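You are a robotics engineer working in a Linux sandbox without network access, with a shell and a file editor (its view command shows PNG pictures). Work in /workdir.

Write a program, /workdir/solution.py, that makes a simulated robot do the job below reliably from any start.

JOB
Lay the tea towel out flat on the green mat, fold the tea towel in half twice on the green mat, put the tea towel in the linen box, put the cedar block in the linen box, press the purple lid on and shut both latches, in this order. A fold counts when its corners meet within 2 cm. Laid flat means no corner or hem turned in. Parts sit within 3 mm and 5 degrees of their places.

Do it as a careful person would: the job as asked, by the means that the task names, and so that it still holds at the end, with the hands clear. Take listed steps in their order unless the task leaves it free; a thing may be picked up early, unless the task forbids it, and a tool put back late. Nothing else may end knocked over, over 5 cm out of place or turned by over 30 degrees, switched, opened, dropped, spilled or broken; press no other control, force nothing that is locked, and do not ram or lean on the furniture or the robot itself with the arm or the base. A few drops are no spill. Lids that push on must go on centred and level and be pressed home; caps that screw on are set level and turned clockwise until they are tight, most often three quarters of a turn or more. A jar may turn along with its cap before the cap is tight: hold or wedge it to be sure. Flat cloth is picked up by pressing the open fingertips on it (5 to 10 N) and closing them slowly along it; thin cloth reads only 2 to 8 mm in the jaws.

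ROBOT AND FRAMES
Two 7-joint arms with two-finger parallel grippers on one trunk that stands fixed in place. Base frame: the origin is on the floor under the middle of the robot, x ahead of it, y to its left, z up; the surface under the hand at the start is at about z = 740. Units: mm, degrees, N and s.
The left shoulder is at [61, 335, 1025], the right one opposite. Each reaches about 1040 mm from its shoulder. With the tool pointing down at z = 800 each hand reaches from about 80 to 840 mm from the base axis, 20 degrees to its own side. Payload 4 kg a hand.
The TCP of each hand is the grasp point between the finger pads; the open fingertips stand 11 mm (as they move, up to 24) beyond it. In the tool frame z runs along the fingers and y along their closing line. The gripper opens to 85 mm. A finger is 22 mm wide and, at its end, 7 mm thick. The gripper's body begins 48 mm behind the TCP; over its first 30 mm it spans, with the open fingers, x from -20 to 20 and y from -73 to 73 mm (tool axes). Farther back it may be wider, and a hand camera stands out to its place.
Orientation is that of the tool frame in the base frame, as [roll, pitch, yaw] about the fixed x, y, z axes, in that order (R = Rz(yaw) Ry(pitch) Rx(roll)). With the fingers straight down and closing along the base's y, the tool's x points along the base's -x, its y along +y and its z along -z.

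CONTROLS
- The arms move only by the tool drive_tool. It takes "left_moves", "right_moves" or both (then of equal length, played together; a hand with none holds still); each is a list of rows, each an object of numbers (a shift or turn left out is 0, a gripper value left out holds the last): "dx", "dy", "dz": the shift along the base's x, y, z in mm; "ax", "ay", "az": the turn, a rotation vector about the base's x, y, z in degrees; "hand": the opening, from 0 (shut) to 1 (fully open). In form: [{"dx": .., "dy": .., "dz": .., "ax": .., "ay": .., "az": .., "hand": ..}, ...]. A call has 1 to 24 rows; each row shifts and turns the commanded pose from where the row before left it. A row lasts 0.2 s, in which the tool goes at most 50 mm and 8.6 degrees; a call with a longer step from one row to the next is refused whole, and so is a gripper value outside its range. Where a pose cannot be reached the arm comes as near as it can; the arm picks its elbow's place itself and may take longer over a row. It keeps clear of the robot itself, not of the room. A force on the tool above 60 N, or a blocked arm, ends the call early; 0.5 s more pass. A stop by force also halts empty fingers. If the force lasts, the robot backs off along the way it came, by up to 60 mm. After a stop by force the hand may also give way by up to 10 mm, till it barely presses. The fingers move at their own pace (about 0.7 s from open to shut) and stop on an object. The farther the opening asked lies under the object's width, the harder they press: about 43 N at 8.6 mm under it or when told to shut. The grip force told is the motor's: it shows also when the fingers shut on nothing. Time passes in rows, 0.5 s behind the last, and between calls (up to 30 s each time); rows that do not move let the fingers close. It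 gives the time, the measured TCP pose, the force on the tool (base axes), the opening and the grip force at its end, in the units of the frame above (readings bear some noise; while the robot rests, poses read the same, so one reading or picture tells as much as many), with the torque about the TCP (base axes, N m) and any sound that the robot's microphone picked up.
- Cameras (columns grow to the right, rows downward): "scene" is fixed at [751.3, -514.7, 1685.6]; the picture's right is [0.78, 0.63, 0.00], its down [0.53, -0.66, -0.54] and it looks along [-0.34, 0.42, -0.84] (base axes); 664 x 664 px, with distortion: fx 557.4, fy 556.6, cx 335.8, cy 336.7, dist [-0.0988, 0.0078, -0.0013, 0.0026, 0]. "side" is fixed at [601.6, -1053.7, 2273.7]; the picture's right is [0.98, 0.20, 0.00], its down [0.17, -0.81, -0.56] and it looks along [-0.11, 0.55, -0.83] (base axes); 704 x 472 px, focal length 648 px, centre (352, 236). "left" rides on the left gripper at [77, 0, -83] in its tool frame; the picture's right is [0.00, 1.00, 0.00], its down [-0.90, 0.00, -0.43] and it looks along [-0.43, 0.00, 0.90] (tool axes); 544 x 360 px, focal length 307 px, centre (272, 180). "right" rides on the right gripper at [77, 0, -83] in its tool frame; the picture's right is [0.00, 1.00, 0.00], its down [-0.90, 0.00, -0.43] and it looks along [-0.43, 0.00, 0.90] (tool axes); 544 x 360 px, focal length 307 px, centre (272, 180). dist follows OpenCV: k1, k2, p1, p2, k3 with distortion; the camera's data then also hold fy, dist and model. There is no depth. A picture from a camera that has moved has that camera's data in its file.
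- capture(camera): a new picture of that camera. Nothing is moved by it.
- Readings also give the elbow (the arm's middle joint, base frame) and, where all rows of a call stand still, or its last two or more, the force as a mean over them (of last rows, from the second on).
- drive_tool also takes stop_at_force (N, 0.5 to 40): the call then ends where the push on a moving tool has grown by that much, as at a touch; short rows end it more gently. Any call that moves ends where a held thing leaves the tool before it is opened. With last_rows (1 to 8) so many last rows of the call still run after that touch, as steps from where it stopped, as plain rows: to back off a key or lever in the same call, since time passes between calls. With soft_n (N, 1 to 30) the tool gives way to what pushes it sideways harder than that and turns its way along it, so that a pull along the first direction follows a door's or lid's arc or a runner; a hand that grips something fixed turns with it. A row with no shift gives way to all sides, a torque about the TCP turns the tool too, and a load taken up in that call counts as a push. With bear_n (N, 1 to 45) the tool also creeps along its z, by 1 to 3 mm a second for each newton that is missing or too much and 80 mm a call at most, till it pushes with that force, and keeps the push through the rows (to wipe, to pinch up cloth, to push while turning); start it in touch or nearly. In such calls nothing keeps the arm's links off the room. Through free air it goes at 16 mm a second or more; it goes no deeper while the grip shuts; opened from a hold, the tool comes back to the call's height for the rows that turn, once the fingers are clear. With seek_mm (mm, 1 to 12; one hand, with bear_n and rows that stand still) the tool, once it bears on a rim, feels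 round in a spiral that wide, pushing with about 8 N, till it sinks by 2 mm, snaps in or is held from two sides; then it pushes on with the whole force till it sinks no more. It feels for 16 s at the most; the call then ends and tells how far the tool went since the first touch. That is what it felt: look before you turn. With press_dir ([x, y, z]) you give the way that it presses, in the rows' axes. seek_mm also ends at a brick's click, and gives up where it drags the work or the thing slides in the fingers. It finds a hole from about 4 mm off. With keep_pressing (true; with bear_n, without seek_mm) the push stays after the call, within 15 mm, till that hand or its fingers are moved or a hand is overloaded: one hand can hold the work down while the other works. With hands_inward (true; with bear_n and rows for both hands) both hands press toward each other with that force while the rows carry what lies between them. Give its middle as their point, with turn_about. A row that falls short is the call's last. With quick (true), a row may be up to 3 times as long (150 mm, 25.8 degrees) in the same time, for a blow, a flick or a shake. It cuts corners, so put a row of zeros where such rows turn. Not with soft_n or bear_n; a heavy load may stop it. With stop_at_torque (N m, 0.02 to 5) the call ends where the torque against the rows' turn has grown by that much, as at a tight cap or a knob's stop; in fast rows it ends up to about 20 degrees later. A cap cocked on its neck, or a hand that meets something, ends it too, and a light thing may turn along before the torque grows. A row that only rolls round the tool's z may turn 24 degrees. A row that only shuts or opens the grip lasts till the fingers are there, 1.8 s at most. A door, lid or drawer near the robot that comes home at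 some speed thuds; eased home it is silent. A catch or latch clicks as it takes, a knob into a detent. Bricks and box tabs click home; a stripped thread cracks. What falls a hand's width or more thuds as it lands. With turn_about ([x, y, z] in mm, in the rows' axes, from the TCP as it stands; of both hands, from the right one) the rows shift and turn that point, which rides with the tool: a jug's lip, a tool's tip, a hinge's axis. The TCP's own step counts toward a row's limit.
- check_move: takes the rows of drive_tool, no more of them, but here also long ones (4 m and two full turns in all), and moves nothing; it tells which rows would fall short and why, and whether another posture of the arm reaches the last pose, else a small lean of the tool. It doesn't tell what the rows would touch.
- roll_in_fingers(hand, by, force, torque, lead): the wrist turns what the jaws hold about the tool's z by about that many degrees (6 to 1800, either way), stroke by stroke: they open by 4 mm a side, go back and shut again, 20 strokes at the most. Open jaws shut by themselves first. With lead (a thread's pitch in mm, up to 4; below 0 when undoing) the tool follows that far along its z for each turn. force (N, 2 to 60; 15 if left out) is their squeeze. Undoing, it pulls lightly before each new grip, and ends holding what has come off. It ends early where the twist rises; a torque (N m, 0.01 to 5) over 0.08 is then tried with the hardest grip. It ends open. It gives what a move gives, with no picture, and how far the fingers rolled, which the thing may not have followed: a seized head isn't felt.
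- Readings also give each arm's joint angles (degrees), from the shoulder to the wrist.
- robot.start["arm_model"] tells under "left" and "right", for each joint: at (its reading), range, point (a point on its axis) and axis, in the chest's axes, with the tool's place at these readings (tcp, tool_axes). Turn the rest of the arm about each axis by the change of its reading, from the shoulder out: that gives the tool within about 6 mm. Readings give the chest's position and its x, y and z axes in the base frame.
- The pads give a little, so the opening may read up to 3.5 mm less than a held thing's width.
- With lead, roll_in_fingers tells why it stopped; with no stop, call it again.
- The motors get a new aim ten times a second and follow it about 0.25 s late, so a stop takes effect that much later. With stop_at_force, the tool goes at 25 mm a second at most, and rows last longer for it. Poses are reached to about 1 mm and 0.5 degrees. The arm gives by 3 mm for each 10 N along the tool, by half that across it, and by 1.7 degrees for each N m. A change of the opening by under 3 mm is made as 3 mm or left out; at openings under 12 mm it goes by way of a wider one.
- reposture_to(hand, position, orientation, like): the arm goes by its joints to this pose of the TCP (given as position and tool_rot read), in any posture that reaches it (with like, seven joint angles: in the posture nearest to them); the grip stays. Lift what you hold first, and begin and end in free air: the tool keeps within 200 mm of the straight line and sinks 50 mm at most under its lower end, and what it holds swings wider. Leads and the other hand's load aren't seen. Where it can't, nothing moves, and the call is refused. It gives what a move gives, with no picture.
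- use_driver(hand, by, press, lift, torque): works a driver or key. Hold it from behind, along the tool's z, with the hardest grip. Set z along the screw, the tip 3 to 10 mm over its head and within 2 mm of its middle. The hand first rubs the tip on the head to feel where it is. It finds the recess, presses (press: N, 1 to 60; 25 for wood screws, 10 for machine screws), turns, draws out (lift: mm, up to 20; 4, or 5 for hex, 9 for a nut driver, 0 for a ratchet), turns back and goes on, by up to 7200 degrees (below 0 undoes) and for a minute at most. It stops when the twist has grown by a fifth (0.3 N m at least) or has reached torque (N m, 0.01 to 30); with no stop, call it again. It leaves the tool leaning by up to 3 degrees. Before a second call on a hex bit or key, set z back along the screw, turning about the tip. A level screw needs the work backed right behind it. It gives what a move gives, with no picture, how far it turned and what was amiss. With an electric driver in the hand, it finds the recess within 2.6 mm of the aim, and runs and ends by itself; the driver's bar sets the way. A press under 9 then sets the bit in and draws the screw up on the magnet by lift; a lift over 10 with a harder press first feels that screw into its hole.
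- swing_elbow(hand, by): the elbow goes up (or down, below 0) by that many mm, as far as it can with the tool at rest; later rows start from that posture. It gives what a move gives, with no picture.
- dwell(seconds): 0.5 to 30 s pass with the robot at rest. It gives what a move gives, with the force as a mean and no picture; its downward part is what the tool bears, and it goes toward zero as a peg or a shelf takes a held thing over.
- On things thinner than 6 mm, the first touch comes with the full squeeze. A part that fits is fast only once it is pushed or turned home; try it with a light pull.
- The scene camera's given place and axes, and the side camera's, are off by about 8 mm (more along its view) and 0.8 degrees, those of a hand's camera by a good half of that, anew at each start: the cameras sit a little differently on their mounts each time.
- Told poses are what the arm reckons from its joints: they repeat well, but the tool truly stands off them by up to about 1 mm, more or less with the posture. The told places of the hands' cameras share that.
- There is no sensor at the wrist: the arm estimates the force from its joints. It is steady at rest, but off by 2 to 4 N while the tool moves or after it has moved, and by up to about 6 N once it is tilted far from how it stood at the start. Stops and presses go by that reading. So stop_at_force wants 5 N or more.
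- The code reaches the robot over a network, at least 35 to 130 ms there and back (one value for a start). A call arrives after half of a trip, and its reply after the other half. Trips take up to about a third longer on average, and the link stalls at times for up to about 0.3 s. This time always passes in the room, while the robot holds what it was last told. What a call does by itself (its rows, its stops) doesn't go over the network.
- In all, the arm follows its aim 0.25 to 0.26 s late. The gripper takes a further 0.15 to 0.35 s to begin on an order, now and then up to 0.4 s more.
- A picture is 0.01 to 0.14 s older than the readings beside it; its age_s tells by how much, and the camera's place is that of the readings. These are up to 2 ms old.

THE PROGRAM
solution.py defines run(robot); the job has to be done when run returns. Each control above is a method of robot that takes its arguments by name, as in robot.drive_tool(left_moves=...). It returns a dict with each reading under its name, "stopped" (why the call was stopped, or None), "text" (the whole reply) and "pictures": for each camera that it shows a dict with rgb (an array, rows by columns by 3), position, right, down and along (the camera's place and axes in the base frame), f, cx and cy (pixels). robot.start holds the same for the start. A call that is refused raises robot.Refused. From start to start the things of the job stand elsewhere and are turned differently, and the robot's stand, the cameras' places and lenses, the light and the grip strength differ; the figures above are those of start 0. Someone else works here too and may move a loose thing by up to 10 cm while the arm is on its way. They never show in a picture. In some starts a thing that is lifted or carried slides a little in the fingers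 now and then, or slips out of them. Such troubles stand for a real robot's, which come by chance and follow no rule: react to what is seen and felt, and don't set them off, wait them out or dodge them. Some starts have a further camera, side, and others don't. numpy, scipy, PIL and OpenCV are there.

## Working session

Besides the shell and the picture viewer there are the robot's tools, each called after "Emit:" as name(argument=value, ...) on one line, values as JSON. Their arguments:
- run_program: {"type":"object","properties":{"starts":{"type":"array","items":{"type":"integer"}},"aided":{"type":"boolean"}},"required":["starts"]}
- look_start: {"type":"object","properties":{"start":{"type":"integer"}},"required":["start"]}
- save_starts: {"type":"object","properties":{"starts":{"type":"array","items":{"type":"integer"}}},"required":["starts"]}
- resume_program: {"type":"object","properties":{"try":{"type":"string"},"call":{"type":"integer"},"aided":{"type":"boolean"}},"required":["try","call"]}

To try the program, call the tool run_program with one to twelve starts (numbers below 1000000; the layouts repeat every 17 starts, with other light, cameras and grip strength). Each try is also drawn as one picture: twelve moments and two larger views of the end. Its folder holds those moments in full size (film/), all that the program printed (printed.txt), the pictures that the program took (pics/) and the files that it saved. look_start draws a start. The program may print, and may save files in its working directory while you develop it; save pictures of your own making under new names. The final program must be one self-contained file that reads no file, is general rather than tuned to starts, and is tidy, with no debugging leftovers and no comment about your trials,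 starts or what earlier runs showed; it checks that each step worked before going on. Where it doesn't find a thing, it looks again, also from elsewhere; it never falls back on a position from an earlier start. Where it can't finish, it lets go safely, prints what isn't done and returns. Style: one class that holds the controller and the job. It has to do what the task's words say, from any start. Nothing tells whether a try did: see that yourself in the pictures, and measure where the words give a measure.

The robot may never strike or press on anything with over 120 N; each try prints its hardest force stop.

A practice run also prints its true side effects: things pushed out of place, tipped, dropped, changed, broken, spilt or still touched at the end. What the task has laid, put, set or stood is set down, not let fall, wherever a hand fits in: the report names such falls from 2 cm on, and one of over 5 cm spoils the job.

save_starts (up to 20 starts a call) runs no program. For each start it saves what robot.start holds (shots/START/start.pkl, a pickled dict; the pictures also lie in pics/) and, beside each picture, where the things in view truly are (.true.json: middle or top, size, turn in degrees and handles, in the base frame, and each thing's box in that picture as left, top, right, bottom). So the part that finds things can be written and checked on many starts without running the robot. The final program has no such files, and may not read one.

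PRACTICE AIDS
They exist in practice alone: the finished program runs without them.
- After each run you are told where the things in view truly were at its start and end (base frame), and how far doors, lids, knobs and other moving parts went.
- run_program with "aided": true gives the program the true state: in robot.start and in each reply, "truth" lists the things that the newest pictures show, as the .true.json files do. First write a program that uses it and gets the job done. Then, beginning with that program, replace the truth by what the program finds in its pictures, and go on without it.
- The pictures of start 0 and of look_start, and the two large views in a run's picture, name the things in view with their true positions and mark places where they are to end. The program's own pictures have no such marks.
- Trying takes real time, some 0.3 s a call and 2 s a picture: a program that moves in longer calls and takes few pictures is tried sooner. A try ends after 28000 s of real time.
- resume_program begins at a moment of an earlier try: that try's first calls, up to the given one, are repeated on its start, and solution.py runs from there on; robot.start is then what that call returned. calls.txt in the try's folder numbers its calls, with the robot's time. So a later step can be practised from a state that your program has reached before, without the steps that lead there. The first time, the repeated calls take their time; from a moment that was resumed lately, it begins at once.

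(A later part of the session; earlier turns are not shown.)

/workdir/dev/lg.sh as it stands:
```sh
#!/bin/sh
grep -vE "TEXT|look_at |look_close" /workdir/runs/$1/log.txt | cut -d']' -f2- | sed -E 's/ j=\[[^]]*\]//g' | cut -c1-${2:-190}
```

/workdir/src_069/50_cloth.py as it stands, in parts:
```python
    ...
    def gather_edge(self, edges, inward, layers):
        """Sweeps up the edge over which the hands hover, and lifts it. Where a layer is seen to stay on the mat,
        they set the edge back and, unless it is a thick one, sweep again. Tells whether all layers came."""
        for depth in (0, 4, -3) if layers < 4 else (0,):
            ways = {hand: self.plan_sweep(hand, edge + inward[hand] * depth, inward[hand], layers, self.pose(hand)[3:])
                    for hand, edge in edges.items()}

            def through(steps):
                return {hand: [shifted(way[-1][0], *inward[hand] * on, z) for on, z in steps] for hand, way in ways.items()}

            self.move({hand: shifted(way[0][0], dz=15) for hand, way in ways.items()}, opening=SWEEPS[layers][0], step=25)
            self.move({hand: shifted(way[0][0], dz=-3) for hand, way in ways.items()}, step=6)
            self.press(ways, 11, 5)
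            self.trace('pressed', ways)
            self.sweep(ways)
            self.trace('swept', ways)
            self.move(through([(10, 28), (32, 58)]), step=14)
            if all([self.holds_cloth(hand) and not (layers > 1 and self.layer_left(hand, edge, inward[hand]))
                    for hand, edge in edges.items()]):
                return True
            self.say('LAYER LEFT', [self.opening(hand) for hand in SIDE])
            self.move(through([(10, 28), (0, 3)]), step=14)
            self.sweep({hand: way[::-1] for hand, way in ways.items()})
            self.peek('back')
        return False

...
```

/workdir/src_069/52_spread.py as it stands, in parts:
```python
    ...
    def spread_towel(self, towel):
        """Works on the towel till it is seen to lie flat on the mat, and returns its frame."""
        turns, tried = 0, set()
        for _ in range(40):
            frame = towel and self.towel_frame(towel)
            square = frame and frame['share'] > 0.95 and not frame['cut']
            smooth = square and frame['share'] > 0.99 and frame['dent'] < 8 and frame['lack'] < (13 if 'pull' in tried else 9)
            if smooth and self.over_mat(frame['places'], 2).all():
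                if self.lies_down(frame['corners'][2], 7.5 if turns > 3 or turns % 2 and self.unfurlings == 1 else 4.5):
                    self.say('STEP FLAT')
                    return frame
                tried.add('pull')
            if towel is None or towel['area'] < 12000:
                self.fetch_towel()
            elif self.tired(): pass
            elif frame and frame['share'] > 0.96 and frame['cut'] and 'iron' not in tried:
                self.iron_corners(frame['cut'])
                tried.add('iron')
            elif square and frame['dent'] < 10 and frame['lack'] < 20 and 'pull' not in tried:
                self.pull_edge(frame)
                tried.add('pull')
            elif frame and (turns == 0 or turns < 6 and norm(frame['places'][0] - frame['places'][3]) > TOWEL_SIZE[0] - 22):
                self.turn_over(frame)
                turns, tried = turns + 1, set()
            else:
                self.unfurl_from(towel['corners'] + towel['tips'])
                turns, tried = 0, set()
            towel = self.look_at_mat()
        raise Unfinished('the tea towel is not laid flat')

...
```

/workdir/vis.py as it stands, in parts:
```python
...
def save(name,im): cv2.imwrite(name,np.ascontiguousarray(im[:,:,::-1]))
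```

```bash
cd /workdir && for n in 83 84 85 86 87 88 89 91 92 93 94; do echo "== $n"; sh dev/lg.sh 069_start$n 260 | sed -n '/STEP F2 True/,/STEP IN/p' | grep -E "look_at_mat|side left|swept|left layer_left|scene over" | sed -E 's/ cap [0-9]+ [a-z]+ //; s/ 0\.[0-9] [0-9.]+$//; s/look_at_mat//; s/layer_left/LL/; s/side left \[[^]]*\]/sl/; s/swept L (\[[^]]*\]) z=[^ ]* F=[^ ]* (w=[^ ]* g=[^ ]*) R .*(w=.*)/\1 \2 R \3/' | tr '\n' ' '; echo; done
```

```text
== 83
 [[254,60,746],[255,58,744],[254,58,761],[248,59,749]]  sl [269.9, 60.3]  [267,15,770,180,0,-6] w=13.6 g=21 R w=8.4 g=19  LL [[253,-21,801],[256,-20,793],[252,-19,812],[249,-21,811]] over [[263,-304,1001],[265,-307,992],[264,-299,1012],[262,-298,1009]] 
== 84
 [[296,65,757],[300,68,746],[306,73,746],[309,71,744]]  sl [318.9, 70.1]  [317,22,770,181,0,-6] w=6.5 g=13 R w=8.7 g=25  LL [[313,-8,838],[305,-9,806],[310,-10,805],[345,60,753]] 
== 85
 [[241,61,749],[256,60,750],[249,58,747],[256,60,747]]  sl [265.6, 63.2]  [264,19,770,180,0,-6] w=11.6 g=19 R w=12.7 g=20  LL [[241,-16,804],[256,-17,812],[248,-19,800],[256,-18,797]] over [[263,-296,999],[262,-308,1012],[261,-304,999],[263,-311,998]] 
== 86
 [[304,70,745],[305,68,744],[292,60,757],[294,66,747]]  sl [310.1, 68.8]  [315,22,770,183,0,-6] w=8.5 g=29 R w=9.2 g=36  LL [[304,-11,802],[306,-12,798],[299,-9,822],[296,-11,808]] over [[311,-260,1002],[310,-261,997],[311,-256,1017],[311,-252,1005]] 
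== 87
 [[301,72,749],[302,69,744],[295,68,759],[295,67,758]]  sl [312.8, 71.8]  [314,27,771,180,1,-6] w=9.9 g=30 R w=8.4 g=30  LL [[299,-11,805],[321,3,788],[298,-8,809],[293,-10,807]] over [[308,-256,1004],[326,-279,995],[310,-254,1007],[309,-249,1004]] 
== 88
 [[256,59,745],[254,58,744],[257,56,757],[251,58,757]]  sl [269.1, 59.9]  [271,14,770,181,1,-6] w=8.4 g=30 R w=2.0 g=44  LL [[256,-23,799],[258,-25,795],[255,-21,807],[248,-22,806]] over [[264,-301,997],[263,-304,994],[266,-300,1006],[265,-293,1003]] 
== 89
 [[255,68,747],[258,70,744],[245,65,759],[248,71,753]]  sl [262.3, 68.0]  [262,23,770,179,0,-6] w=7.4 g=10 R w=10.5 g=24  LL [[254,-13,797],[266,-14,796],[252,-11,815],[246,-12,807]] over [[263,-262,998],[263,-275,997],[264,-258,1015],[263,-254,1007]] 
== 91
 [[255,58,745],[256,60,744],[260,67,755],[254,64,747]]  sl [277.4, 66.5]  [276,21,770,177,-1,-5] w=7.7 g=30 R w=2.4 g=38  LL [[253,-13,801],[254,-13,796],[254,-12,818],[249,-13,811]] over [[263,-297,999],[263,-300,994],[263,-295,1016],[262,-291,1007]] 
== 92
 [[257,60,746],[257,60,744],[243,51,760],[251,60,746]]  sl [263.0, 62.8]  [266,16,770,182,1,-6] w=7.6 g=36 R w=7.6 g=28  LL [[257,-16,801],[264,-17,795],[257,-15,811],[252,-16,804]] over [[261,-314,1000],[261,-319,995],[261,-312,1010],[261,-309,1002]] 
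== 93
 [[308,59,746],[307,60,744],[303,56,755],[302,56,753]]  sl [321.8, 61.4]  [324,14,770,180,0,-6] w=8.3 g=24 R w=8.3 g=24  LL [[305,-18,801],[312,-19,797],[301,-17,809],[298,-18,807]] over [[312,-303,998],[311,-307,994],[312,-297,1005],[312,-294,1002]] 
== 94
 [[248,60,747],[251,59,745],[254,55,761],[248,54,758]]  sl [265.7, 59.6]  [267,15,770,181,0,-6] w=11.5 g=21 R w=7.9 g=5  LL [[249,-24,803],[253,-24,793],[251,-20,811],[246,-22,808]] 
```

```bash
cd /workdir && for n in 84 94; do echo == $n; sh dev/lg.sh 069_start$n 150 | sed -n '/STEP IN/,$p' | grep -vE "^ *(File|pinched|return|\^|held|self|steps|if s|~)" | sed -E 's/ z=[^ ]* F=\[[^]]*\]//g' | cut -c1-130 | head -44; done
```

```text
== 84
 STEP IN False
 put down []
 cap 50 left look_at_mat [[313,59,775],[303,60,749],[315,64,744],[333,65,744]] 0.2 775.0
 RES0 [27.9, 18.0, 37.4, 13.6, 37.4]
 cap 51 left corners_below [[313,59,775],[303,60,749],[315,64,744],[333,65,744]] 0.2 775.0
 corner [439.2, 63.9] -86.0 [432.2, 63.9]
 lifted L [425,35,782,190,0,0] w=7.6 g=24 
 train L [462,310,957,214,0,0] w=7.2 g=23 R [430,-600,990,-200,0,-1] w=85.1 g=0 
 cap 52 right look_beside [[382,337,926],[382,340,898],[381,338,897],[394,334,882]] 0.1 950.0
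 put down ['left']
 cap 53 left look_at_mat [[333,170,744],[372,145,745],[365,138,744],[353,126,744]] 0.3 772.0
 lifted L [439,193,786,82,0,0] w=5.3 g=18 
 train L [461,311,958,90,0,0] w=4.9 g=18 R [430,-600,989,-200,0,0] w=85.1 g=0 
 cap 54 right look_beside [[431,307,852],[441,279,832],[442,277,832],[455,273,843]] 0.1 951.0
 put down ['left']
 cap 55 left look_at_mat [[413,112,744],[430,74,744],[430,73,745],[452,80,744]] 0.2 782.0
 back (most recent call last):
    s.work(); s.tl(); s.res(5)
[1]()
    elif self.tired(): pass
 > s.limit: raise TimeoutError
TimeoutError

== 94
 STEP IN False
 put down []
 cap 38 left look_at_mat [[249,44,744],[255,34,744],[252,47,750],[246,47,747]] 0.2 772.0
 RES0 [11.7, 6.7, 5.2, 14.6, 16.1]
 cap 39 left corners_below [[249,44,744],[255,34,744],[252,47,750],[246,47,747]] 0.2 772.0
 corner [371.6, 56.0] -84.0 [365.1, 54.5]
 lifted L [358,26,786,192,0,0] w=2.4 g=22 
 train L [407,259,956,215,0,0] w=2.4 g=22 R [430,-600,991,-200,0,0] w=85.2 g=0 
 cap 40 right look_beside [[495,-8,744],[440,314,799],[416,300,882],[362,25,753]] 0.3 950.0
 lifted R [495,13,778,-76,0,0] w=2.4 g=5 
 taut L [539,191,1058,215,0,0] w=2.4 g=21 R [539,-190,1057,-90,0,0] w=2.4 g=6 in row 18 (left ha
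 cap 41 scene diagonal [[539,-210,1024],[568,151,902],[544,225,979],[517,-98,861]] 0.2 1059.0
 cap 42 right look_beside [[244,-193,744],[400,150,750],[290,223,752],[420,-97,744]] 0.5 786.0
 ends [399.3, -92.8, 743.0] [([421.0, -99.0], True), ([420.0, -98.0], False)]
 cap 43 right corners_below [[244,-193,744],[400,150,750],[290,223,752],[420,-97,744]] 0.5 786.0
 lifted R [399,-78,781,-160,0,0] w=2.4 g=22 
 taut L [239,139,1085,180,0,0] w=2.4 g=22 R [240,-182,1084,-180,0,0] w=2.4 g=22 in row 6 (left ha
 cap 44 scene sprung [[321,-161,744],[417,72,749],[477,164,744],[512,-180,744]] 0.4 774.0
 cap 45 left look_at_mat [[321,-161,744],[420,72,750],[478,163,744],[512,-180,744]] 0.4 773.0
 cap 46 left corners_below [[321,-161,744],[420,72,750],[478,163,744],[512,-180,744]] 0.4 773.0
 corner [419.1, 75.0] -60.0 [414.6, 71.0]
 lifted L [440,55,782,212,0,0] w=2.4 g=22 
 train L [408,259,957,145,0,0] w=1.9 g=21 R [430,-600,990,-200,0,0] w=84.8 g=0 
 cap 47 right look_beside [[421,63,745],[416,265,911],[403,283,872],[454,92,749]] 0.2 945.0
 lifted R [446,56,781,-85,0,0] w=2.4 g=21 
 taut L [239,163,1057,145,0,0] w=1.9 g=22 R [240,-164,1057,-90,0,0] w=2.4 g=21 in row 17 (left ha
 cap 48 scene diagonal [[236,-158,949],[250,169,1011],[285,182,934],[256,-105,900]] 0.2 1048.0
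 cap 49 right look_beside [[456,-167,750],[526,170,752],[451,175,762],[396,-102,753]] 0.3 787.0
 ends [379.4, -120.2, 743.0] [([393.0, -104.0], True), ([398.0, -102.0], False), ([459.0, -168.0], False)]
 cap 50 right corners_below [[456,-167,750],[526,171,752],[451,175,762],[396,-102,753]] 0.3 787.0
 lifted R [419,-92,780,-226,0,0] w=1.9 g=22 
 taut L [240,154,1085,180,0,0] w=1.9 g=22 R [240,-196,1084,-180,0,0] w=1.9 g=22 
 cap 51 scene sprung [[337,-115,748],[521,169,747],[330,78,750],[526,-179,772]] 0.5 786.0
 cap 52 left look_at_mat [[337,-115,748],[516,169,748],[329,78,749],[563,-184,764]] 0.5 787.0
 back (most recent call last):
    s.work(); s.tl(); s.res(5)
[1]()
    elif self.tired(): pass
 > s.limit: raise TimeoutError
TimeoutError
```

```bash
cd /workdir && cat src/40_towelsee.py | sed -n 1,116p; cat dev/t_see.py | head -30
```

```text
    # ---------------------------------------------------------------- seeing the towel

    def over_mat(self, xy, margin=0.0):
        return np.all(np.abs(self.mat_coordinates(xy)) < self.mat_size / 2 - margin, axis=-1)

    def see_towel(self, picture, middle, half, z=MAT_Z + 2):
        """The towel in a picture, as a dict of its maps, outline, area, tips and bare corners; None if it isn't there."""
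        xy = self.grid(middle, half)
        tone, seen = self.sample(picture, xy, z)
        stripe = self.shows('stripe', tone) & seen
        pale = np.abs(tone[..., 1] + 0.015) < 0.135
        cloth = np.where(self.over_mat(xy, 4), pale, self.shows('linen', cv2.GaussianBlur(tone, (0, 0), 1.2)) | stripe) & seen
        cloth = cv2.morphologyEx(cloth.astype(np.uint8), cv2.MORPH_CLOSE, cv2.getStructuringElement(cv2.MORPH_ELLIPSE, (9, 9)))
        parts = [part for part in self.blobs(cloth) if part.sum() > 3000 and (part & stripe).sum() > 150]
        if not parts:
            return None
        cloth = ndimage.binary_fill_holes(parts[0])
        outline = max(cv2.findContours(cloth.astype(np.uint8), cv2.RETR_EXTERNAL, cv2.CHAIN_APPROX_NONE)[0], key=len)[:, 0, ::-1]
        seen[[0, -1]] = seen[:, [0, -1]] = False
        to_stripe = ndimage.distance_transform_edt(~ndimage.binary_opening(stripe & cloth, np.ones((2, 2))))
        towel = dict(xy=xy, tone=tone, cloth=cloth, area=float(cloth.sum()), middle=xy[cloth].mean(0), outline=xy[tuple(outline.T)],
                     to_stripe=to_stripe[tuple(outline.T)], hidden=ndimage.distance_transform_edt(seen)[tuple(outline.T)] < 4)
        towel['tips'] = self.tips(towel)
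        towel['corners'] = self.see_corners(picture, middle, half, z)
        return towel

    def tips(self, towel):
        """The sharp points of the outline, best first. Each has its place, the way into the cloth
        and a score that is high where it looks like a corner: white, at a hem's width from the stripes."""
        line = ndimage.gaussian_filter1d(towel['outline'], 1.5, axis=0, mode='wrap')
        run = np.r_[0, np.cumsum(np.linalg.norm(np.diff(line, axis=0, append=line[:1]), axis=1))]

        def along(distance):
            return np.column_stack([np.interp(run[:-1] + distance, run[:-1], line[:, k], period=run[-1]) for k in (0, 1)])

        ahead, behind = along(24) - line, along(-24) - line
        turning = np.sign(np.sum(line[:, 0] * np.roll(line[:, 1], -1) - line[:, 1] * np.roll(line[:, 0], -1)))
        angle = np.degrees(turning * (np.arctan2(*behind.T[::-1]) - np.arctan2(*ahead.T[::-1]))) % 360
        sharpest = (angle == ndimage.minimum_filter1d(angle, 31, mode='wrap')) & (angle < 148) & ~towel['hidden']
        found = []
        for k in np.flatnonzero(sharpest):
            score = np.interp(angle[k], (100, 140), (1, 0)) * np.interp(towel['to_stripe'][k], (5, 20, 33, 50), (0.3, 1, 1, 0.1))
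            found.append(dict(place=line[k], inward=unit(unit(ahead[k]) + unit(behind[k])), score=score))
        return sorted(found, key=lambda tip: -tip['score'])

    def see_corners(self, picture, middle, half, z):
        """The corners that lie flat and bare, best first. Each has its place, the ways of its long and its short
        edge, and a score. They are told by their pattern: a square of linen, and the stripes that end beside it."""
        xy = self.grid(middle, half)
        tone, seen = self.sample(picture, xy, z)
        warm, green = tone[..., 0], tone[..., 1]
        to_stripe = ndimage.distance_transform_edt(~ndimage.binary_opening(self.shows('stripe', tone) & seen, np.ones((2, 2))))
        maps = np.dstack([np.clip(warm, -0.04, 0.13), np.clip((-warm - np.abs(green)) / 0.45, 0, 1), seen])
        maps = cv2.GaussianBlur(maps.astype(np.float32), (0, 0), 1.3)

        def match(places, angle, turn):
            def mean(longs, shorts):
                offsets = np.array([toward(angle) * u + toward(angle + turn) * v for u in longs for v in shorts])
                at = (places[:, None] + offsets - xy[0, 0])[..., ::-1].astype(np.float32)
                return cv2.remap(maps, at, None, cv2.INTER_LINEAR).mean(1).T

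            hem, bars = (4, 10, 16, 22), (29, 41, 45, 49)
            strips = np.array([[mean([depth], hem), mean(hem, [depth])] for depth in (11, 3, -3, -11)])
            steps = (strips[:2, :, 0].min(0) - strips[2:, :, 0].max(0)) * (strips[2, :, 2] > 0.9)
            stripes = mean(bars, (5, 11, 17))[1] - mean(bars[:3], [-8])[1] - 2 * mean((8, 19), (5, 17))[1]
            return (8 * steps.min(0) + 2 * steps.mean(0)) * np.maximum(stripes, 0) / (1 + self.over_mat(places, -5))

        def best_fits(places, angles, turns):
            ways = list(itertools.product(angles, turns))
            scores = np.array([match(places, *way) for way in ways])
            return scores.max(0), [ways[k] for k in scores.argmax(0)]

        places, found = xy[::3, ::3][np.abs(to_stripe[::3, ::3] - 28) < 10], []
        if len(places):
            scores, ways = best_fits(places, range(0, 360, 10), (90, -90))
            while scores.max() > 0.12 and len(found) < 5:
                k = scores.argmax()
                near = self.grid(places[k], (3, 3), 0.5).reshape(-1, 2)
                fine, fine_ways = best_fits(near, ways[k][0] + np.arange(-8, 9, 2), ways[k][1:])
                angle, turn = fine_ways[fine.argmax()]
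                found.append(dict(place=near[fine.argmax()], long=toward(angle), short=toward(angle + turn), score=fine.max()))
                scores[np.linalg.norm(places - places[k], axis=1) < 25] = 0
        return sorted((corner for corner in found if corner['score'] > 0.2), key=lambda corner: -corner['score'])

    def middle_line(self, towel, near, angle, reach=120):
        """A point on the thin line that runs through `near` or close by, and the line's heading."""
        warm = np.clip(towel['tone'][..., 0], -0.4, 0.2)
        depth = ((cv2.GaussianBlur(warm, (0, 0), 4) - warm) * ndimage.binary_erosion(towel['cloth'], iterations=6)).astype(np.float32)

        def strength(shift, turn):
            points = near + np.array([[x, shift] for x in range(-reach, reach + 1, 3)]) @ turn2(angle + turn).T
            return ndimage.map_coordinates(depth, (points - towel['xy'][0, 0]).T, order=1).sum()

        shift, turn = max(itertools.product(np.arange(-15, 15.1, 0.5), np.arange(-8, 8.1, 0.5)), key=lambda fit: strength(*fit))
        return near + toward(angle + turn + 90) * shift, angle + turn

    @staticmethod
    def cloth_ends(towel, point, angle):
        """Where a line through the point leaves the cloth, backward and forward."""
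        points = point + np.arange(-300, 300, 0.5)[:, None] * toward(angle)
        inside = points[ndimage.map_coordinates(towel['cloth'].astype(float), (points - towel['xy'][0, 0]).T, order=1) > 0.5]
        return inside[[0, -1]] if len(inside) else np.array([point, point])

    def spot_towel(self, picture, near=None):
        """The middle of the blue stripes that lie between pale cloth, or None."""
        xy = self.grid(self.mat[:2] + [150, 0], (380, 520), 2) if near is None else self.grid(near[:2], (220, 220), 2)
        tone, seen = self.sample(picture, xy, TABLE_Z + 20)
        pale = (np.abs(tone[..., 0]) < 0.2) & (np.abs(tone[..., 1]) < 0.08) & (tone[..., 2] > -1) & seen
        between = ndimage.binary_closing(pale, np.ones((5, 5)), iterations=6)
        stripes = self.shows('stripe', tone) & between
        votes = cv2.GaussianBlur(stripes.astype(np.float32), (0, 0), 35)
        if votes.max() < 0.012:
            return None
        points = xy[stripes & (np.linalg.norm(xy - xy[np.unravel_index(votes.argmax(), votes.shape)], axis=-1) < 210)]
        return np.percentile(points, [5, 95], axis=0).mean(0)

import sys; sys.path.insert(0,'/workdir/dev')
from off import *
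# t_see.py RUN start:cap ... : see_towel with outline
ims=[]
for a in sys.argv[2:]:
    s,i=map(int,a.split(':')); j=job(s); c=pickle.load(open(f'runs/{sys.argv[1]}_start{s}/c{i:03d}.pkl','rb')); p=dev(j,c)
    t=j.see_towel(p,j.mat[:2],(230,290)); print(a,j.mat,j.mat_size); j.say=lambda *a:print(*[np.round(x,1) if isinstance(x,(float,np.ndarray)) else x for x in a]); j.towel_frame(t)
    ims.append(draw(j,p,t,745,tr(c,'tea towel'),label=a)); raw=c['rgb']
save('v/a.png',sheet(ims,3))
```

```bash
cd /workdir && python3 dev/t_see.py 069 84:50 94:38 84:53 94:45 84:55 94:52 > /dev/null 2>&1; python3 -c "
from PIL import Image; im=Image.open('/workdir/v/a.png'); print(im.size); im.thumbnail((1400,1400)); im.save('/workdir/v/a.png')"
```

```text
(1743, 922)
```

View /workdir/v/a.png

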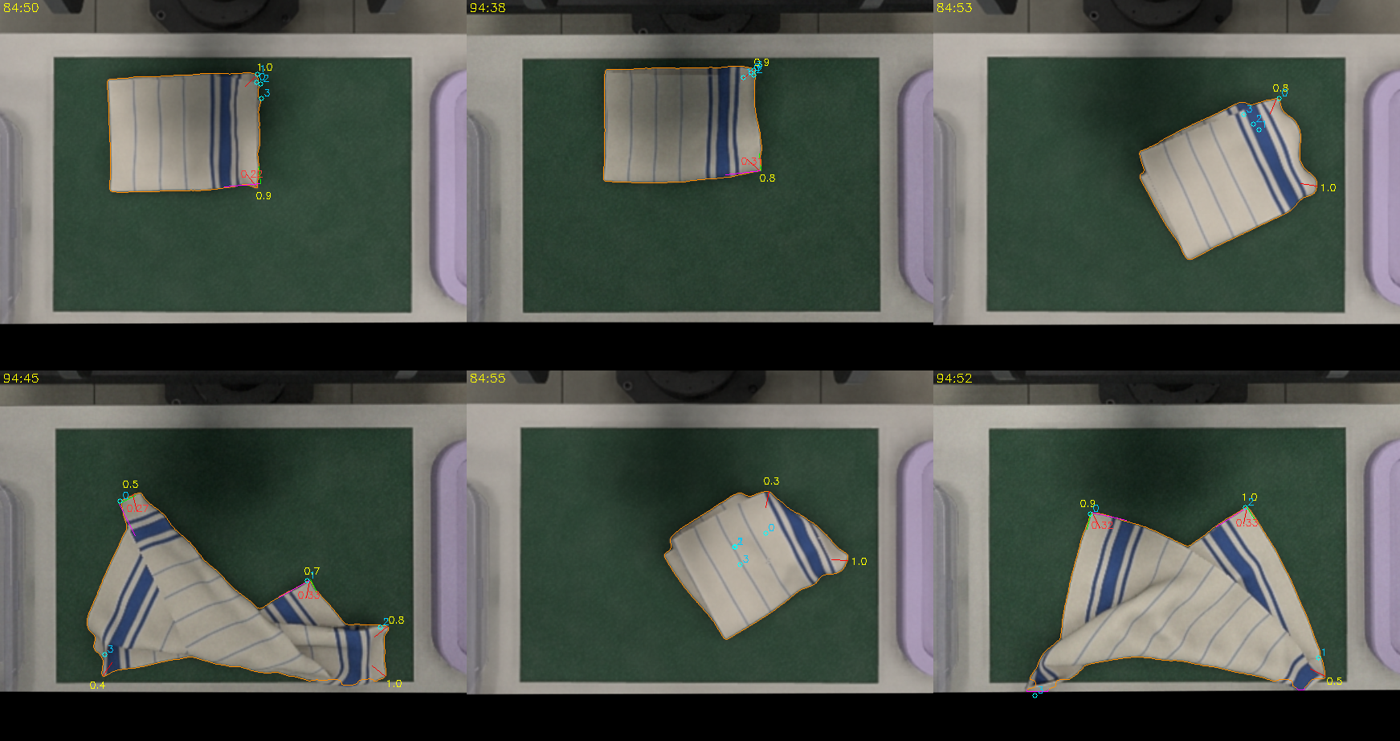

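```bash
cd /workdir && cat src/75_lid.py; sh dev/lg.sh 069_start88 170 | sed -n '/STEP done put the/,/STEP done press/p' | sed -E 's/\[\[[^ ]*\]\] 0\.[0-9] [0-9.]+//' | head -30
```

```text
    # ---------------------------------------------------------------- the lid

    def find_lid(self):
        for _ in range(3):
            near = self.find('lid', self.see_lid, 450, 90)
            hand = self.nearer_hand(near)
            lid = self.fit_lid([self.look_at(hand, near[:2] + [x, 0], 450, SIDE[hand] * 90) for x in (-60, 70)], near)
            self.say('lid', lid)
            if lid is not None:
                lid[4:] *= norm(lid[4:]) > 3
                return lid
        raise Unfinished('it does not show how the lid lies')

    def lid_grip(self, hand, lid):
        """The pose of a hand that holds the lid by its handle."""
        yaw = lid[3] + 180 * (abs(self.winding(hand, lid, lid[3])) > 90)
        return self.backed(self.aim(hand, lid[:3], yaw, lid[4:]), finger_length(HANDLE_SIZE[1]) - 3.5)

    def can_hold_lid(self, hand, lid):
        pose = self.lid_grip(hand, lid)
        return all(self.reaches(hand, self.backed(pose, distance)[:3], pose[4:]) for distance in (0, 100))

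    def take_lid(self, hand, lid):
        """Grips the lid's handle after a last look from close by; tells whether it is between the fingers."""
        for _ in range(3):
            self.go({hand: self.backed(self.lid_grip(hand, lid), 100)}, opening={hand: 36})
            seen = self.see_handle(self.shoot(hand), lid)
            self.say('handle', seen, lid)
            if seen is None:
                return False
            moved, lid = norm(seen[:2] - lid[:2]), seen
            if moved < 4:
                break
        pose = self.lid_grip(hand, lid)
        self.move({hand: self.backed(pose, 14)}, step=25)
        self.move({hand: self.backed(pose, -25)}, step=3, stop_at_force=5)
        self.grip([hand], 0)
        self.trace('gripped', [hand])
        return self.holds_lid(hand)

    def holds_lid(self, hand):
        return abs(self.opening(hand) - HANDLE_SIZE[1]) < 5

    def lid_slide(self, hand):
        """How far the held lid sits off the fingers' middle, along the tool's x axis."""
        pose, plane = self.pose(hand), self.grid((60, 0), (32, 30), 0.5)
        points = pose[:3] + np.insert(plane, 2, 20, axis=2) @ tool_axes(pose[3], pose[4:]).T
        green = cv2.GaussianBlur(self.sample(self.shoot(hand), points[..., :2], points[..., 2])[0][..., 1], (0, 0), 1)
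        for blob in self.blobs(green < np.percentile(green, [8, 75]).mean(), 9)[:1]:
            return np.percentile(plane[blob][:, 0], 99) - HANDLE_SIZE[0] / 2
        return 0.0

    def carry_lid(self, hand, goal):
        """Sets the gripped lid down at the goal, a level pose of the lid, allowing for any slide in the fingers.
        Where it stays up on a rim, it is tried a little to each side."""
        start, pose = self.pose(hand), self.lid_grip(hand, goal)
        height = max(start[2] + 18 + 100 * math.sin(math.radians(norm(start[4:]))), pose[2] + 26)
        self.lift([hand], 12, step=6)
        self.move({hand: [np.r_[start[:2], height, start[3:]], np.r_[pose[:2], height, pose[3:]], shifted(pose, dz=22)]}, step=25)
        for offset in ((0, 0), (-3, 0), (3, 0), (0, -3), (0, 3), (-5.5, 0), (5.5, 0)):
            if not self.holds_lid(hand):
                break
            there = shifted(pose, *(toward(pose[3]) * self.lid_slide(hand) + turn2(goal[3]) @ offset))
            self.move({hand: shifted(there, dz=20)})
            self.move({hand: shifted(there, dz=-8)}, step=2, stop_at_force=8)
            self.say('lid down', offset, self.pose(hand)[2] - pose[2])
            if self.pose(hand)[2] < pose[2] + 4.5 or goal[2] < RIM_Z - 10 or offset == (5.5, 0):
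                break
            self.move({hand: shifted(there, dz=20)}, step=8)
        self.grip([hand], 42)
        self.lift([hand], 60)

    def measure_box(self):
        """The box's place as the mean of two opposite views, whose errors cancel."""
        for _ in range(3):
            box = self.find_box()
            hand = self.nearer_hand(box)
            views = [self.see_box(self.look_at(hand, box, 310, SIDE[hand] * yaw), box) for yaw in (90, 270)]
            if all(view is not None for view in views) and norm(views[0][:2] - views[1][:2]) < 6:
                return views[0] + np.r_[views[1][:2] - views[0][:2], wrap(views[1][2] - views[0][2], 180)] / 2
        return box

    def press_lid(self, hand, lid):
        """Presses on the middle of the lid; tells whether that then lies as low as it does when it is home."""
        pose = self.at_tip(hand, lid[:3], self.lid_grip(hand, lid)[3], (0, 0), 0)
        self.go({hand: shifted(pose, dz=60)}, opening={hand: 0})
        self.move({hand: shifted(pose, dz=10)})
        self.drive({hand: [{}] * 12}, bear_n=32, press_dir=[0, 0, -1])
        self.trace('press', [hand])
        height = self.pose(hand)[2] - finger_length(0)
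        self.lift([hand], 80)
        return height < LID_HOME_Z + 5.5

    def put_lid_on(self):
        """Brings the lid on to the box and presses it home. A lid that lies where the hand at the box cannot take it
        level goes on to the mat first."""
        box = self.places['box']
        hand = self.nearer_hand(box)
        for _ in range(16):
            lid = self.find_lid()
            level = norm(lid[4:]) < 3
            on_box = level and lid[2] > RIM_Z - 10 and norm(lid[:2] - box[:2]) < 12
            if on_box and self.press_lid(hand, lid):
                self.places['lid'] = lid[[0, 1, 3]]
                return
            if on_box or level and lid[2] < TABLE_Z + 30 and self.can_hold_lid(hand, lid):
                box = self.measure_box()
                carrier, goal = hand, np.r_[box[:2], LID_HOME_Z, box[2], 0, 0]
            else:
                carrier = hand if self.can_hold_lid(hand, lid) else other(hand)
                goal = np.r_[self.on_mat(-10, 10, HANDLE_HEIGHT), self.mat[2], 0, 0]
            if self.take_lid(carrier, lid):
                self.carry_lid(carrier, goal)
                self.places['lid'] = goal[[0, 1, 3]]
            else:
                self.grip([carrier], 42)
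        raise Unfinished('the lid is not on the box')

    # ---------------------------------------------------------------- the latches

    def latch_way(self, hand, place, out):
        """Poses along which the side of the shut fingers comes down beside a latch, lifts it by its tip and swings it
        over the lid."""
        arc = [(190, 130), (190, 19), (178, 19), (178, 34), (176, 45), (171, 54), (164, 61), (157, 65), (151, 66)]
        across = toward(wrap(heading(out), 180) - SIDE[hand] * 90)
        for slope in sorted(range(-9, 52, 3), key=lambda slope: abs(slope - 7)):
            way = [self.at_tip(hand, np.r_[place + out * (reach + 11), TABLE_Z + z], wrap(heading(out), 180) + 180, across * slope, 0)
                   for reach, z in arc]
            if all(self.reaches(hand, pose[:3], pose[4:]) for pose in way):
                return way
        raise Unfinished('a latch is out of reach')

    def see_latch(self, picture, lid, out):
        """How far a latch stands out from the lid's middle, and where along it the fingers have the most room."""
        plane, turn = self.grid((185, 0), (55, 66)), turn2(heading(out))
        tone, _ = self.sample(picture, lid[:2] + plane @ turn.T, LID_HOME_Z + 5)
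        reach = max((plane[blob][:, 0].max() for blob in self.blobs(self.shows('purple', tone))[:1]), default=0)
        tone, _ = self.sample(picture, lid[:2] + plane @ turn.T, TABLE_Z + 32)
        clutter = plane[(tone[..., 0] > 0.4) & (plane[..., 0] > 175) & (plane[..., 0] < 222)][:, 1]
        aside = min((0, -18, 18, -33, 33), key=lambda aside: np.sum(np.abs(clutter - aside) < 32) // 40)
        return reach, lid[:2] + turn @ [0, aside]

    def hold_box(self, hand, lid):
        """Leaves a hand pressing on the lid, so that the light box stays in its place; tells whether it does."""
        tip = np.r_[lid[:2] + turn2(wrap(lid[3], 180)) @ [35, SIDE[hand] * 52], LID_HOME_Z - 3]
        lean = self.least_lean(hand, tip + [0, 0, 90])
        if lean is None:
            raise Unfinished('the box is out of reach')
        pose = self.at_tip(hand, tip, self.bearing(hand, tip) + SIDE[hand] * 315, lean, 0)
        self.send({other(hand): self.rest_pose(other(hand))}, opening=0)
        if not self.send({hand: shifted(pose, dz=60)}, opening=0):
            return False
        self.raise_elbows(SIDE)
        self.move({hand: shifted(pose, dz=10)})
        pressed = self.drive({hand: [{}] * 10}, bear_n=26, press_dir=[0, 0, -1], keep_pressing=True)
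        self.say('hold', self.pose(hand) - pose); self.trace('hold')
        return pressed and np.all(np.abs(self.pose(hand) - pose)[:3] < (15, 15, 9))

    def shut_latch(self, hand, place, out, hangs):
        """Swings a latch up if it hangs open, and pushes it home."""
        way, inward = self.latch_way(hand, place, out), [*map(float, -out), 0.0]
        if (self.travel({hand: [self.level(hand), shifted(way[0], dy=SIDE[hand] * 120, dz=50), shifted(way[0], dz=50), shifted(way[1], dz=75)]})
                and self.move({hand: way[1] if hangs else way[-3]}, step=5, stop_at_force=8)):
            if hangs:
                self.move({hand: way[2]}, step=3, stop_at_force=6)
                self.drive({hand: [{}] * 4}, bear_n=6, press_dir=inward)
                rise = [self.row(a, a + (b - a) / 4) for a, b in zip(way[2:], way[3:]) for _ in range(4)]
                self.drive({hand: rise}, bear_n=6, press_dir=inward)
                self.trace('risen', [hand])
            self.drive({hand: [{}] * 8}, bear_n=14, press_dir=inward)
            self.trace('pushed', [hand])
            self.move({hand: shifted(self.pose(hand), *(out * 15), 5)})
        self.travel({hand: self.level(hand)})

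    def shut_latches(self):
        """Shuts the latches. They count as home when they look it and the box stood still while they were pushed."""
        lid = np.insert(self.places['lid'], 2, LID_HOME_Z)
        hand, held_at = self.nearer_hand(lid), None
        for _ in range(6):
            picture = self.look_at(hand, lid, 380, SIDE[hand] * 90)
            seen = self.see_handle(picture, np.r_[lid[:2], LID_HOME_Z, lid[3], 0, 0])
            if seen is None:
                lid = self.find_lid()
                continue
            lid = seen
            latches = [(*self.see_latch(picture, lid, out), out) for out in (toward(lid[3]), -toward(lid[3]))]
            self.say('latches', latches[0][0], latches[1][0], latches[0][1] - lid[:2]); self.tl()
            if held_at is not None and norm(lid[:2] - held_at) < 7 and all(reach < LATCH_SHUT for reach, _, _ in latches):
                return
            if self.hold_box(other(hand), lid):
                held_at = lid[:2]
                for reach, place, out in latches:
                    self.shut_latch(hand, place, out, reach > LATCH_SHUT)
                    self.travel({hand: shifted(self.pose(hand), dy=SIDE[hand] * 150)})
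            self.lift([other(hand)], 70)
            self.send({other(hand): self.rest_pose(other(hand))})
        raise Unfinished('the latches are not both shut')
 STEP done put the cedar 
 lid [389.8, 337.4, 752.4, 0.3, 0.4, 0.5]
 cap 48 left take_lid 
 handle [388.6, 337.6, 752.4, 0.3, 0.0, 0.0] [389.8, 337.4, 752.4, 0.3, 0.0, 0.0]
 gripped L [389,338,774,180,0,0] z=773.7 F=[0.6,0.4,2.6] w=26.8 g=44 
 NOTE stopped in row 7 (left hand): the held thing left the tool; the commanded pose is now the measured one
 lid [387.7, 247.6, 755.3, 1.0, 0.2, -0.2]
 cap 56 right take_lid 
 handle [387.0, 248.5, 755.3, 0.8, 0.0, 0.0] [387.7, 247.6, 755.3, 1.0, 0.0, -0.0]
 gripped R [388,249,777,-179,0,0] z=776.8 F=[0.4,-1.4,2.8] w=26.8 g=44 
 cap 57 right lid_slide 
 lid down (0, 0) 7.1
 cap 58 right lid_slide 
 SOUND heard snap
 lid down (-3, 0) 0.6
 lid [425.3, -368.7, 810.8, 0.4, 0.2, 0.5]
 press R [426,-368,837,-180,0,0] z=837.0 F=[-6.5,-0.2,31.5] w=0.0 g=34 
 SHORT right [426.0, -368.3, 917.0, -179.6, 0.1, -0.3] err [0.9, 0.0, -13.7, 0.0, -0.3, 0.4] [-15, 19, -12, 112, 5, 48, 1] [426.9, -368.3, 903.3, -179.6, -0.2, 0.1]
 STEP done press the lid 
```

```bash
cd /workdir; wc -l src/*.py; cat mk.sh; cat dev/e64.py; cat dev/devjob.py
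```

```text
   98 src/00_head.py
  166 src/10_arms.py
  133 src/20_eyes.py
   79 src/30_mat.py
  116 src/40_towelsee.py
  219 src/50_cloth.py
  265 src/52_spread.py
  172 src/54_fold.py
  136 src/60_things.py
   71 src/70_pack.py
  197 src/75_lid.py
   35 src/80_job.py
 1687 total
#!/bin/sh
cd /workdir; cat src/[0-8]*.py dev/devjob.py dev/st.py dev/$1.py > solution.py; python3 -m py_compile solution.py; date
def run(robot):
    s = Dev(robot); s.limit = 480
    try:
        s.work(); s.tl(); s.res(5)
    except Exception:
        import traceback; s.say(traceback.format_exc()[-600:])

import time, pickle
class Dev(Job):
    def __init__(s, robot):
        s.logf = open('log.txt', 'w', buffering=1); s.t0 = time.time(); s.n = 0; s.truth = {}
        for t in robot.start.get('truth') or []: s.truth[t['name'] + ('_top' if 'top' in t else '')] = t
        if 'arm_model' not in robot.start:
            robot.start['arm_model'] = {h: {'point': [0, [61, 335 * k, 0]]} for h, k in SIDE.items()}
        super().__init__(robot)
    def restore(s, st):
        s.white = {k: np.array(v) for k, v in st['white'].items()}; s.mount_error = {k: np.array(v) for k, v in st['mount_error'].items()}
        s.mat = np.array(st['mat']); s.mat_size = np.array(st['mat_size'])
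    def resume(s):
        st = STS[min(STS, key=lambda t: abs(t - s.now['time_s']))]; s.restore(st); s.say('resumed', st['name']); return st['name']
    def say(s, *a):
        f = lambda x: np.round(x, 1).tolist() if isinstance(x, (np.ndarray, float)) else x
        print(f"[{s.now['time_s']:.0f}s {time.time()-s.t0:.0f}r]", *map(f, a), file=s.logf)
    def trace(s, tag, hands=('left', 'right')):
        L = s.now
        s.say(tag, *[f"{h[0].upper()} {np.round(s.pose(h)).astype(int).tolist()} z={L[h+'_position'][2]} F={L[h+'_ft_force']} w={L[h+'_gripper_width']} g={L[h+'_gripper_force']:.0f} j={[int(v) for v in L[h+'_joint angles']]}".replace(', ', ',') for h in hands], (L['stopped'] or '')[8:40])
    def drive(s, rows, **o):
        ok = super().drive(rows, **o)
        t = s.now['text'].split('time_s')[0].strip()
        if (t or not ok) and 'as much as was asked' not in (s.now['stopped'] or ''): s.say('NOTE', (t or s.now['stopped'])[:260].replace('\n', ' | '))
        for k in s.now:
            if 'sound' in k or 'heard' in k or 'micro' in k: s.say('SOUND', k, s.now[k])
        return ok
    def move(s, ways, *a, **o):
        ok = super().move(ways, *a, **o)
        if not ok and not s.now['stopped']:
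            for h, w in ways.items():
                e = s.pose(h) - np.atleast_2d(w)[-1]
                if norm(e[:3]) > 10 or norm(e[3:]) > 5: s.say('SHORT', h, np.atleast_2d(w)[-1], 'err', e, [int(v) for v in s.now[h + '_joint angles']], s.pose(h))
            s.say('TEXT', [l[:200] for l in s.now['text'].split(chr(10)) if not l.startswith(('left_', 'right_', 'time_s', 'chest', 'truth'))][:3])
        return ok
    def shoot(s, cam, tag=''):
        rep = s.robot.capture(camera=cam); p = rep['pictures'][cam]
        for t in rep.get('truth') or []: s.truth[t['name'] + ('_top' if 'top' in t else '')] = t
        s.n += 1
        tag = tag or sys._getframe(1).f_code.co_name
        t = [t for t in rep.get('truth') or [] if t['name'] == 'tea towel']
        s.say('cap', s.n, cam, tag, *([str(np.array(t[0]['own_corners'], int).tolist()).replace(' ', ''), t[0]['lies_open'], t[0]['top_z']] if t and tag != 'calibrate' else []))
        q = s.develop(cam, p)
        if cam in SIDE: s.last_picture = q
        pickle.dump(dict(p, truth=rep.get('truth'), tag=tag, cam=cam, last={k: v for k, v in s.now.items() if k not in ('pictures', 'text', 'truth')},
                         white=s.white, mount_error=s.mount_error, mat=s.mat, mat_size=s.mat_size, box=getattr(s, 'box', None)), open(f'c{s.n:03d}.pkl', 'wb'))
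        return q
    def tl(s, cam='scene', tag='x'):
        s.shoot(cam, tag); T = s.truth
        if T: s.say(tag, 'lid', T['linen box lid']['centre'], T['linen box lid']['yaw'], T['linen box lid']['tilt'], 'box', T['linen box']['centre'], T['linen box']['yaw'], 'latches', T['linen box right latch']['now'], T['linen box left latch']['now'])
    def res(s, k):
        if 'tea towel' not in s.truth: return
        c = np.array(s.truth['tea towel']['own_corners']); d = np.linalg.norm(c[:, None] - c, axis=2)
        s.say(f'RES{k}', np.r_[d[0, 1], d[3, 2]] if k == 1 else np.r_[d[0, 1], d[3, 2], d[0, 3], d[1, 2], d.max()])
    def tired(s):
        if s.now['time_s'] > s.limit: raise TimeoutError
    def peek(s, tag): s.shoot('scene', tag)
import sys
```

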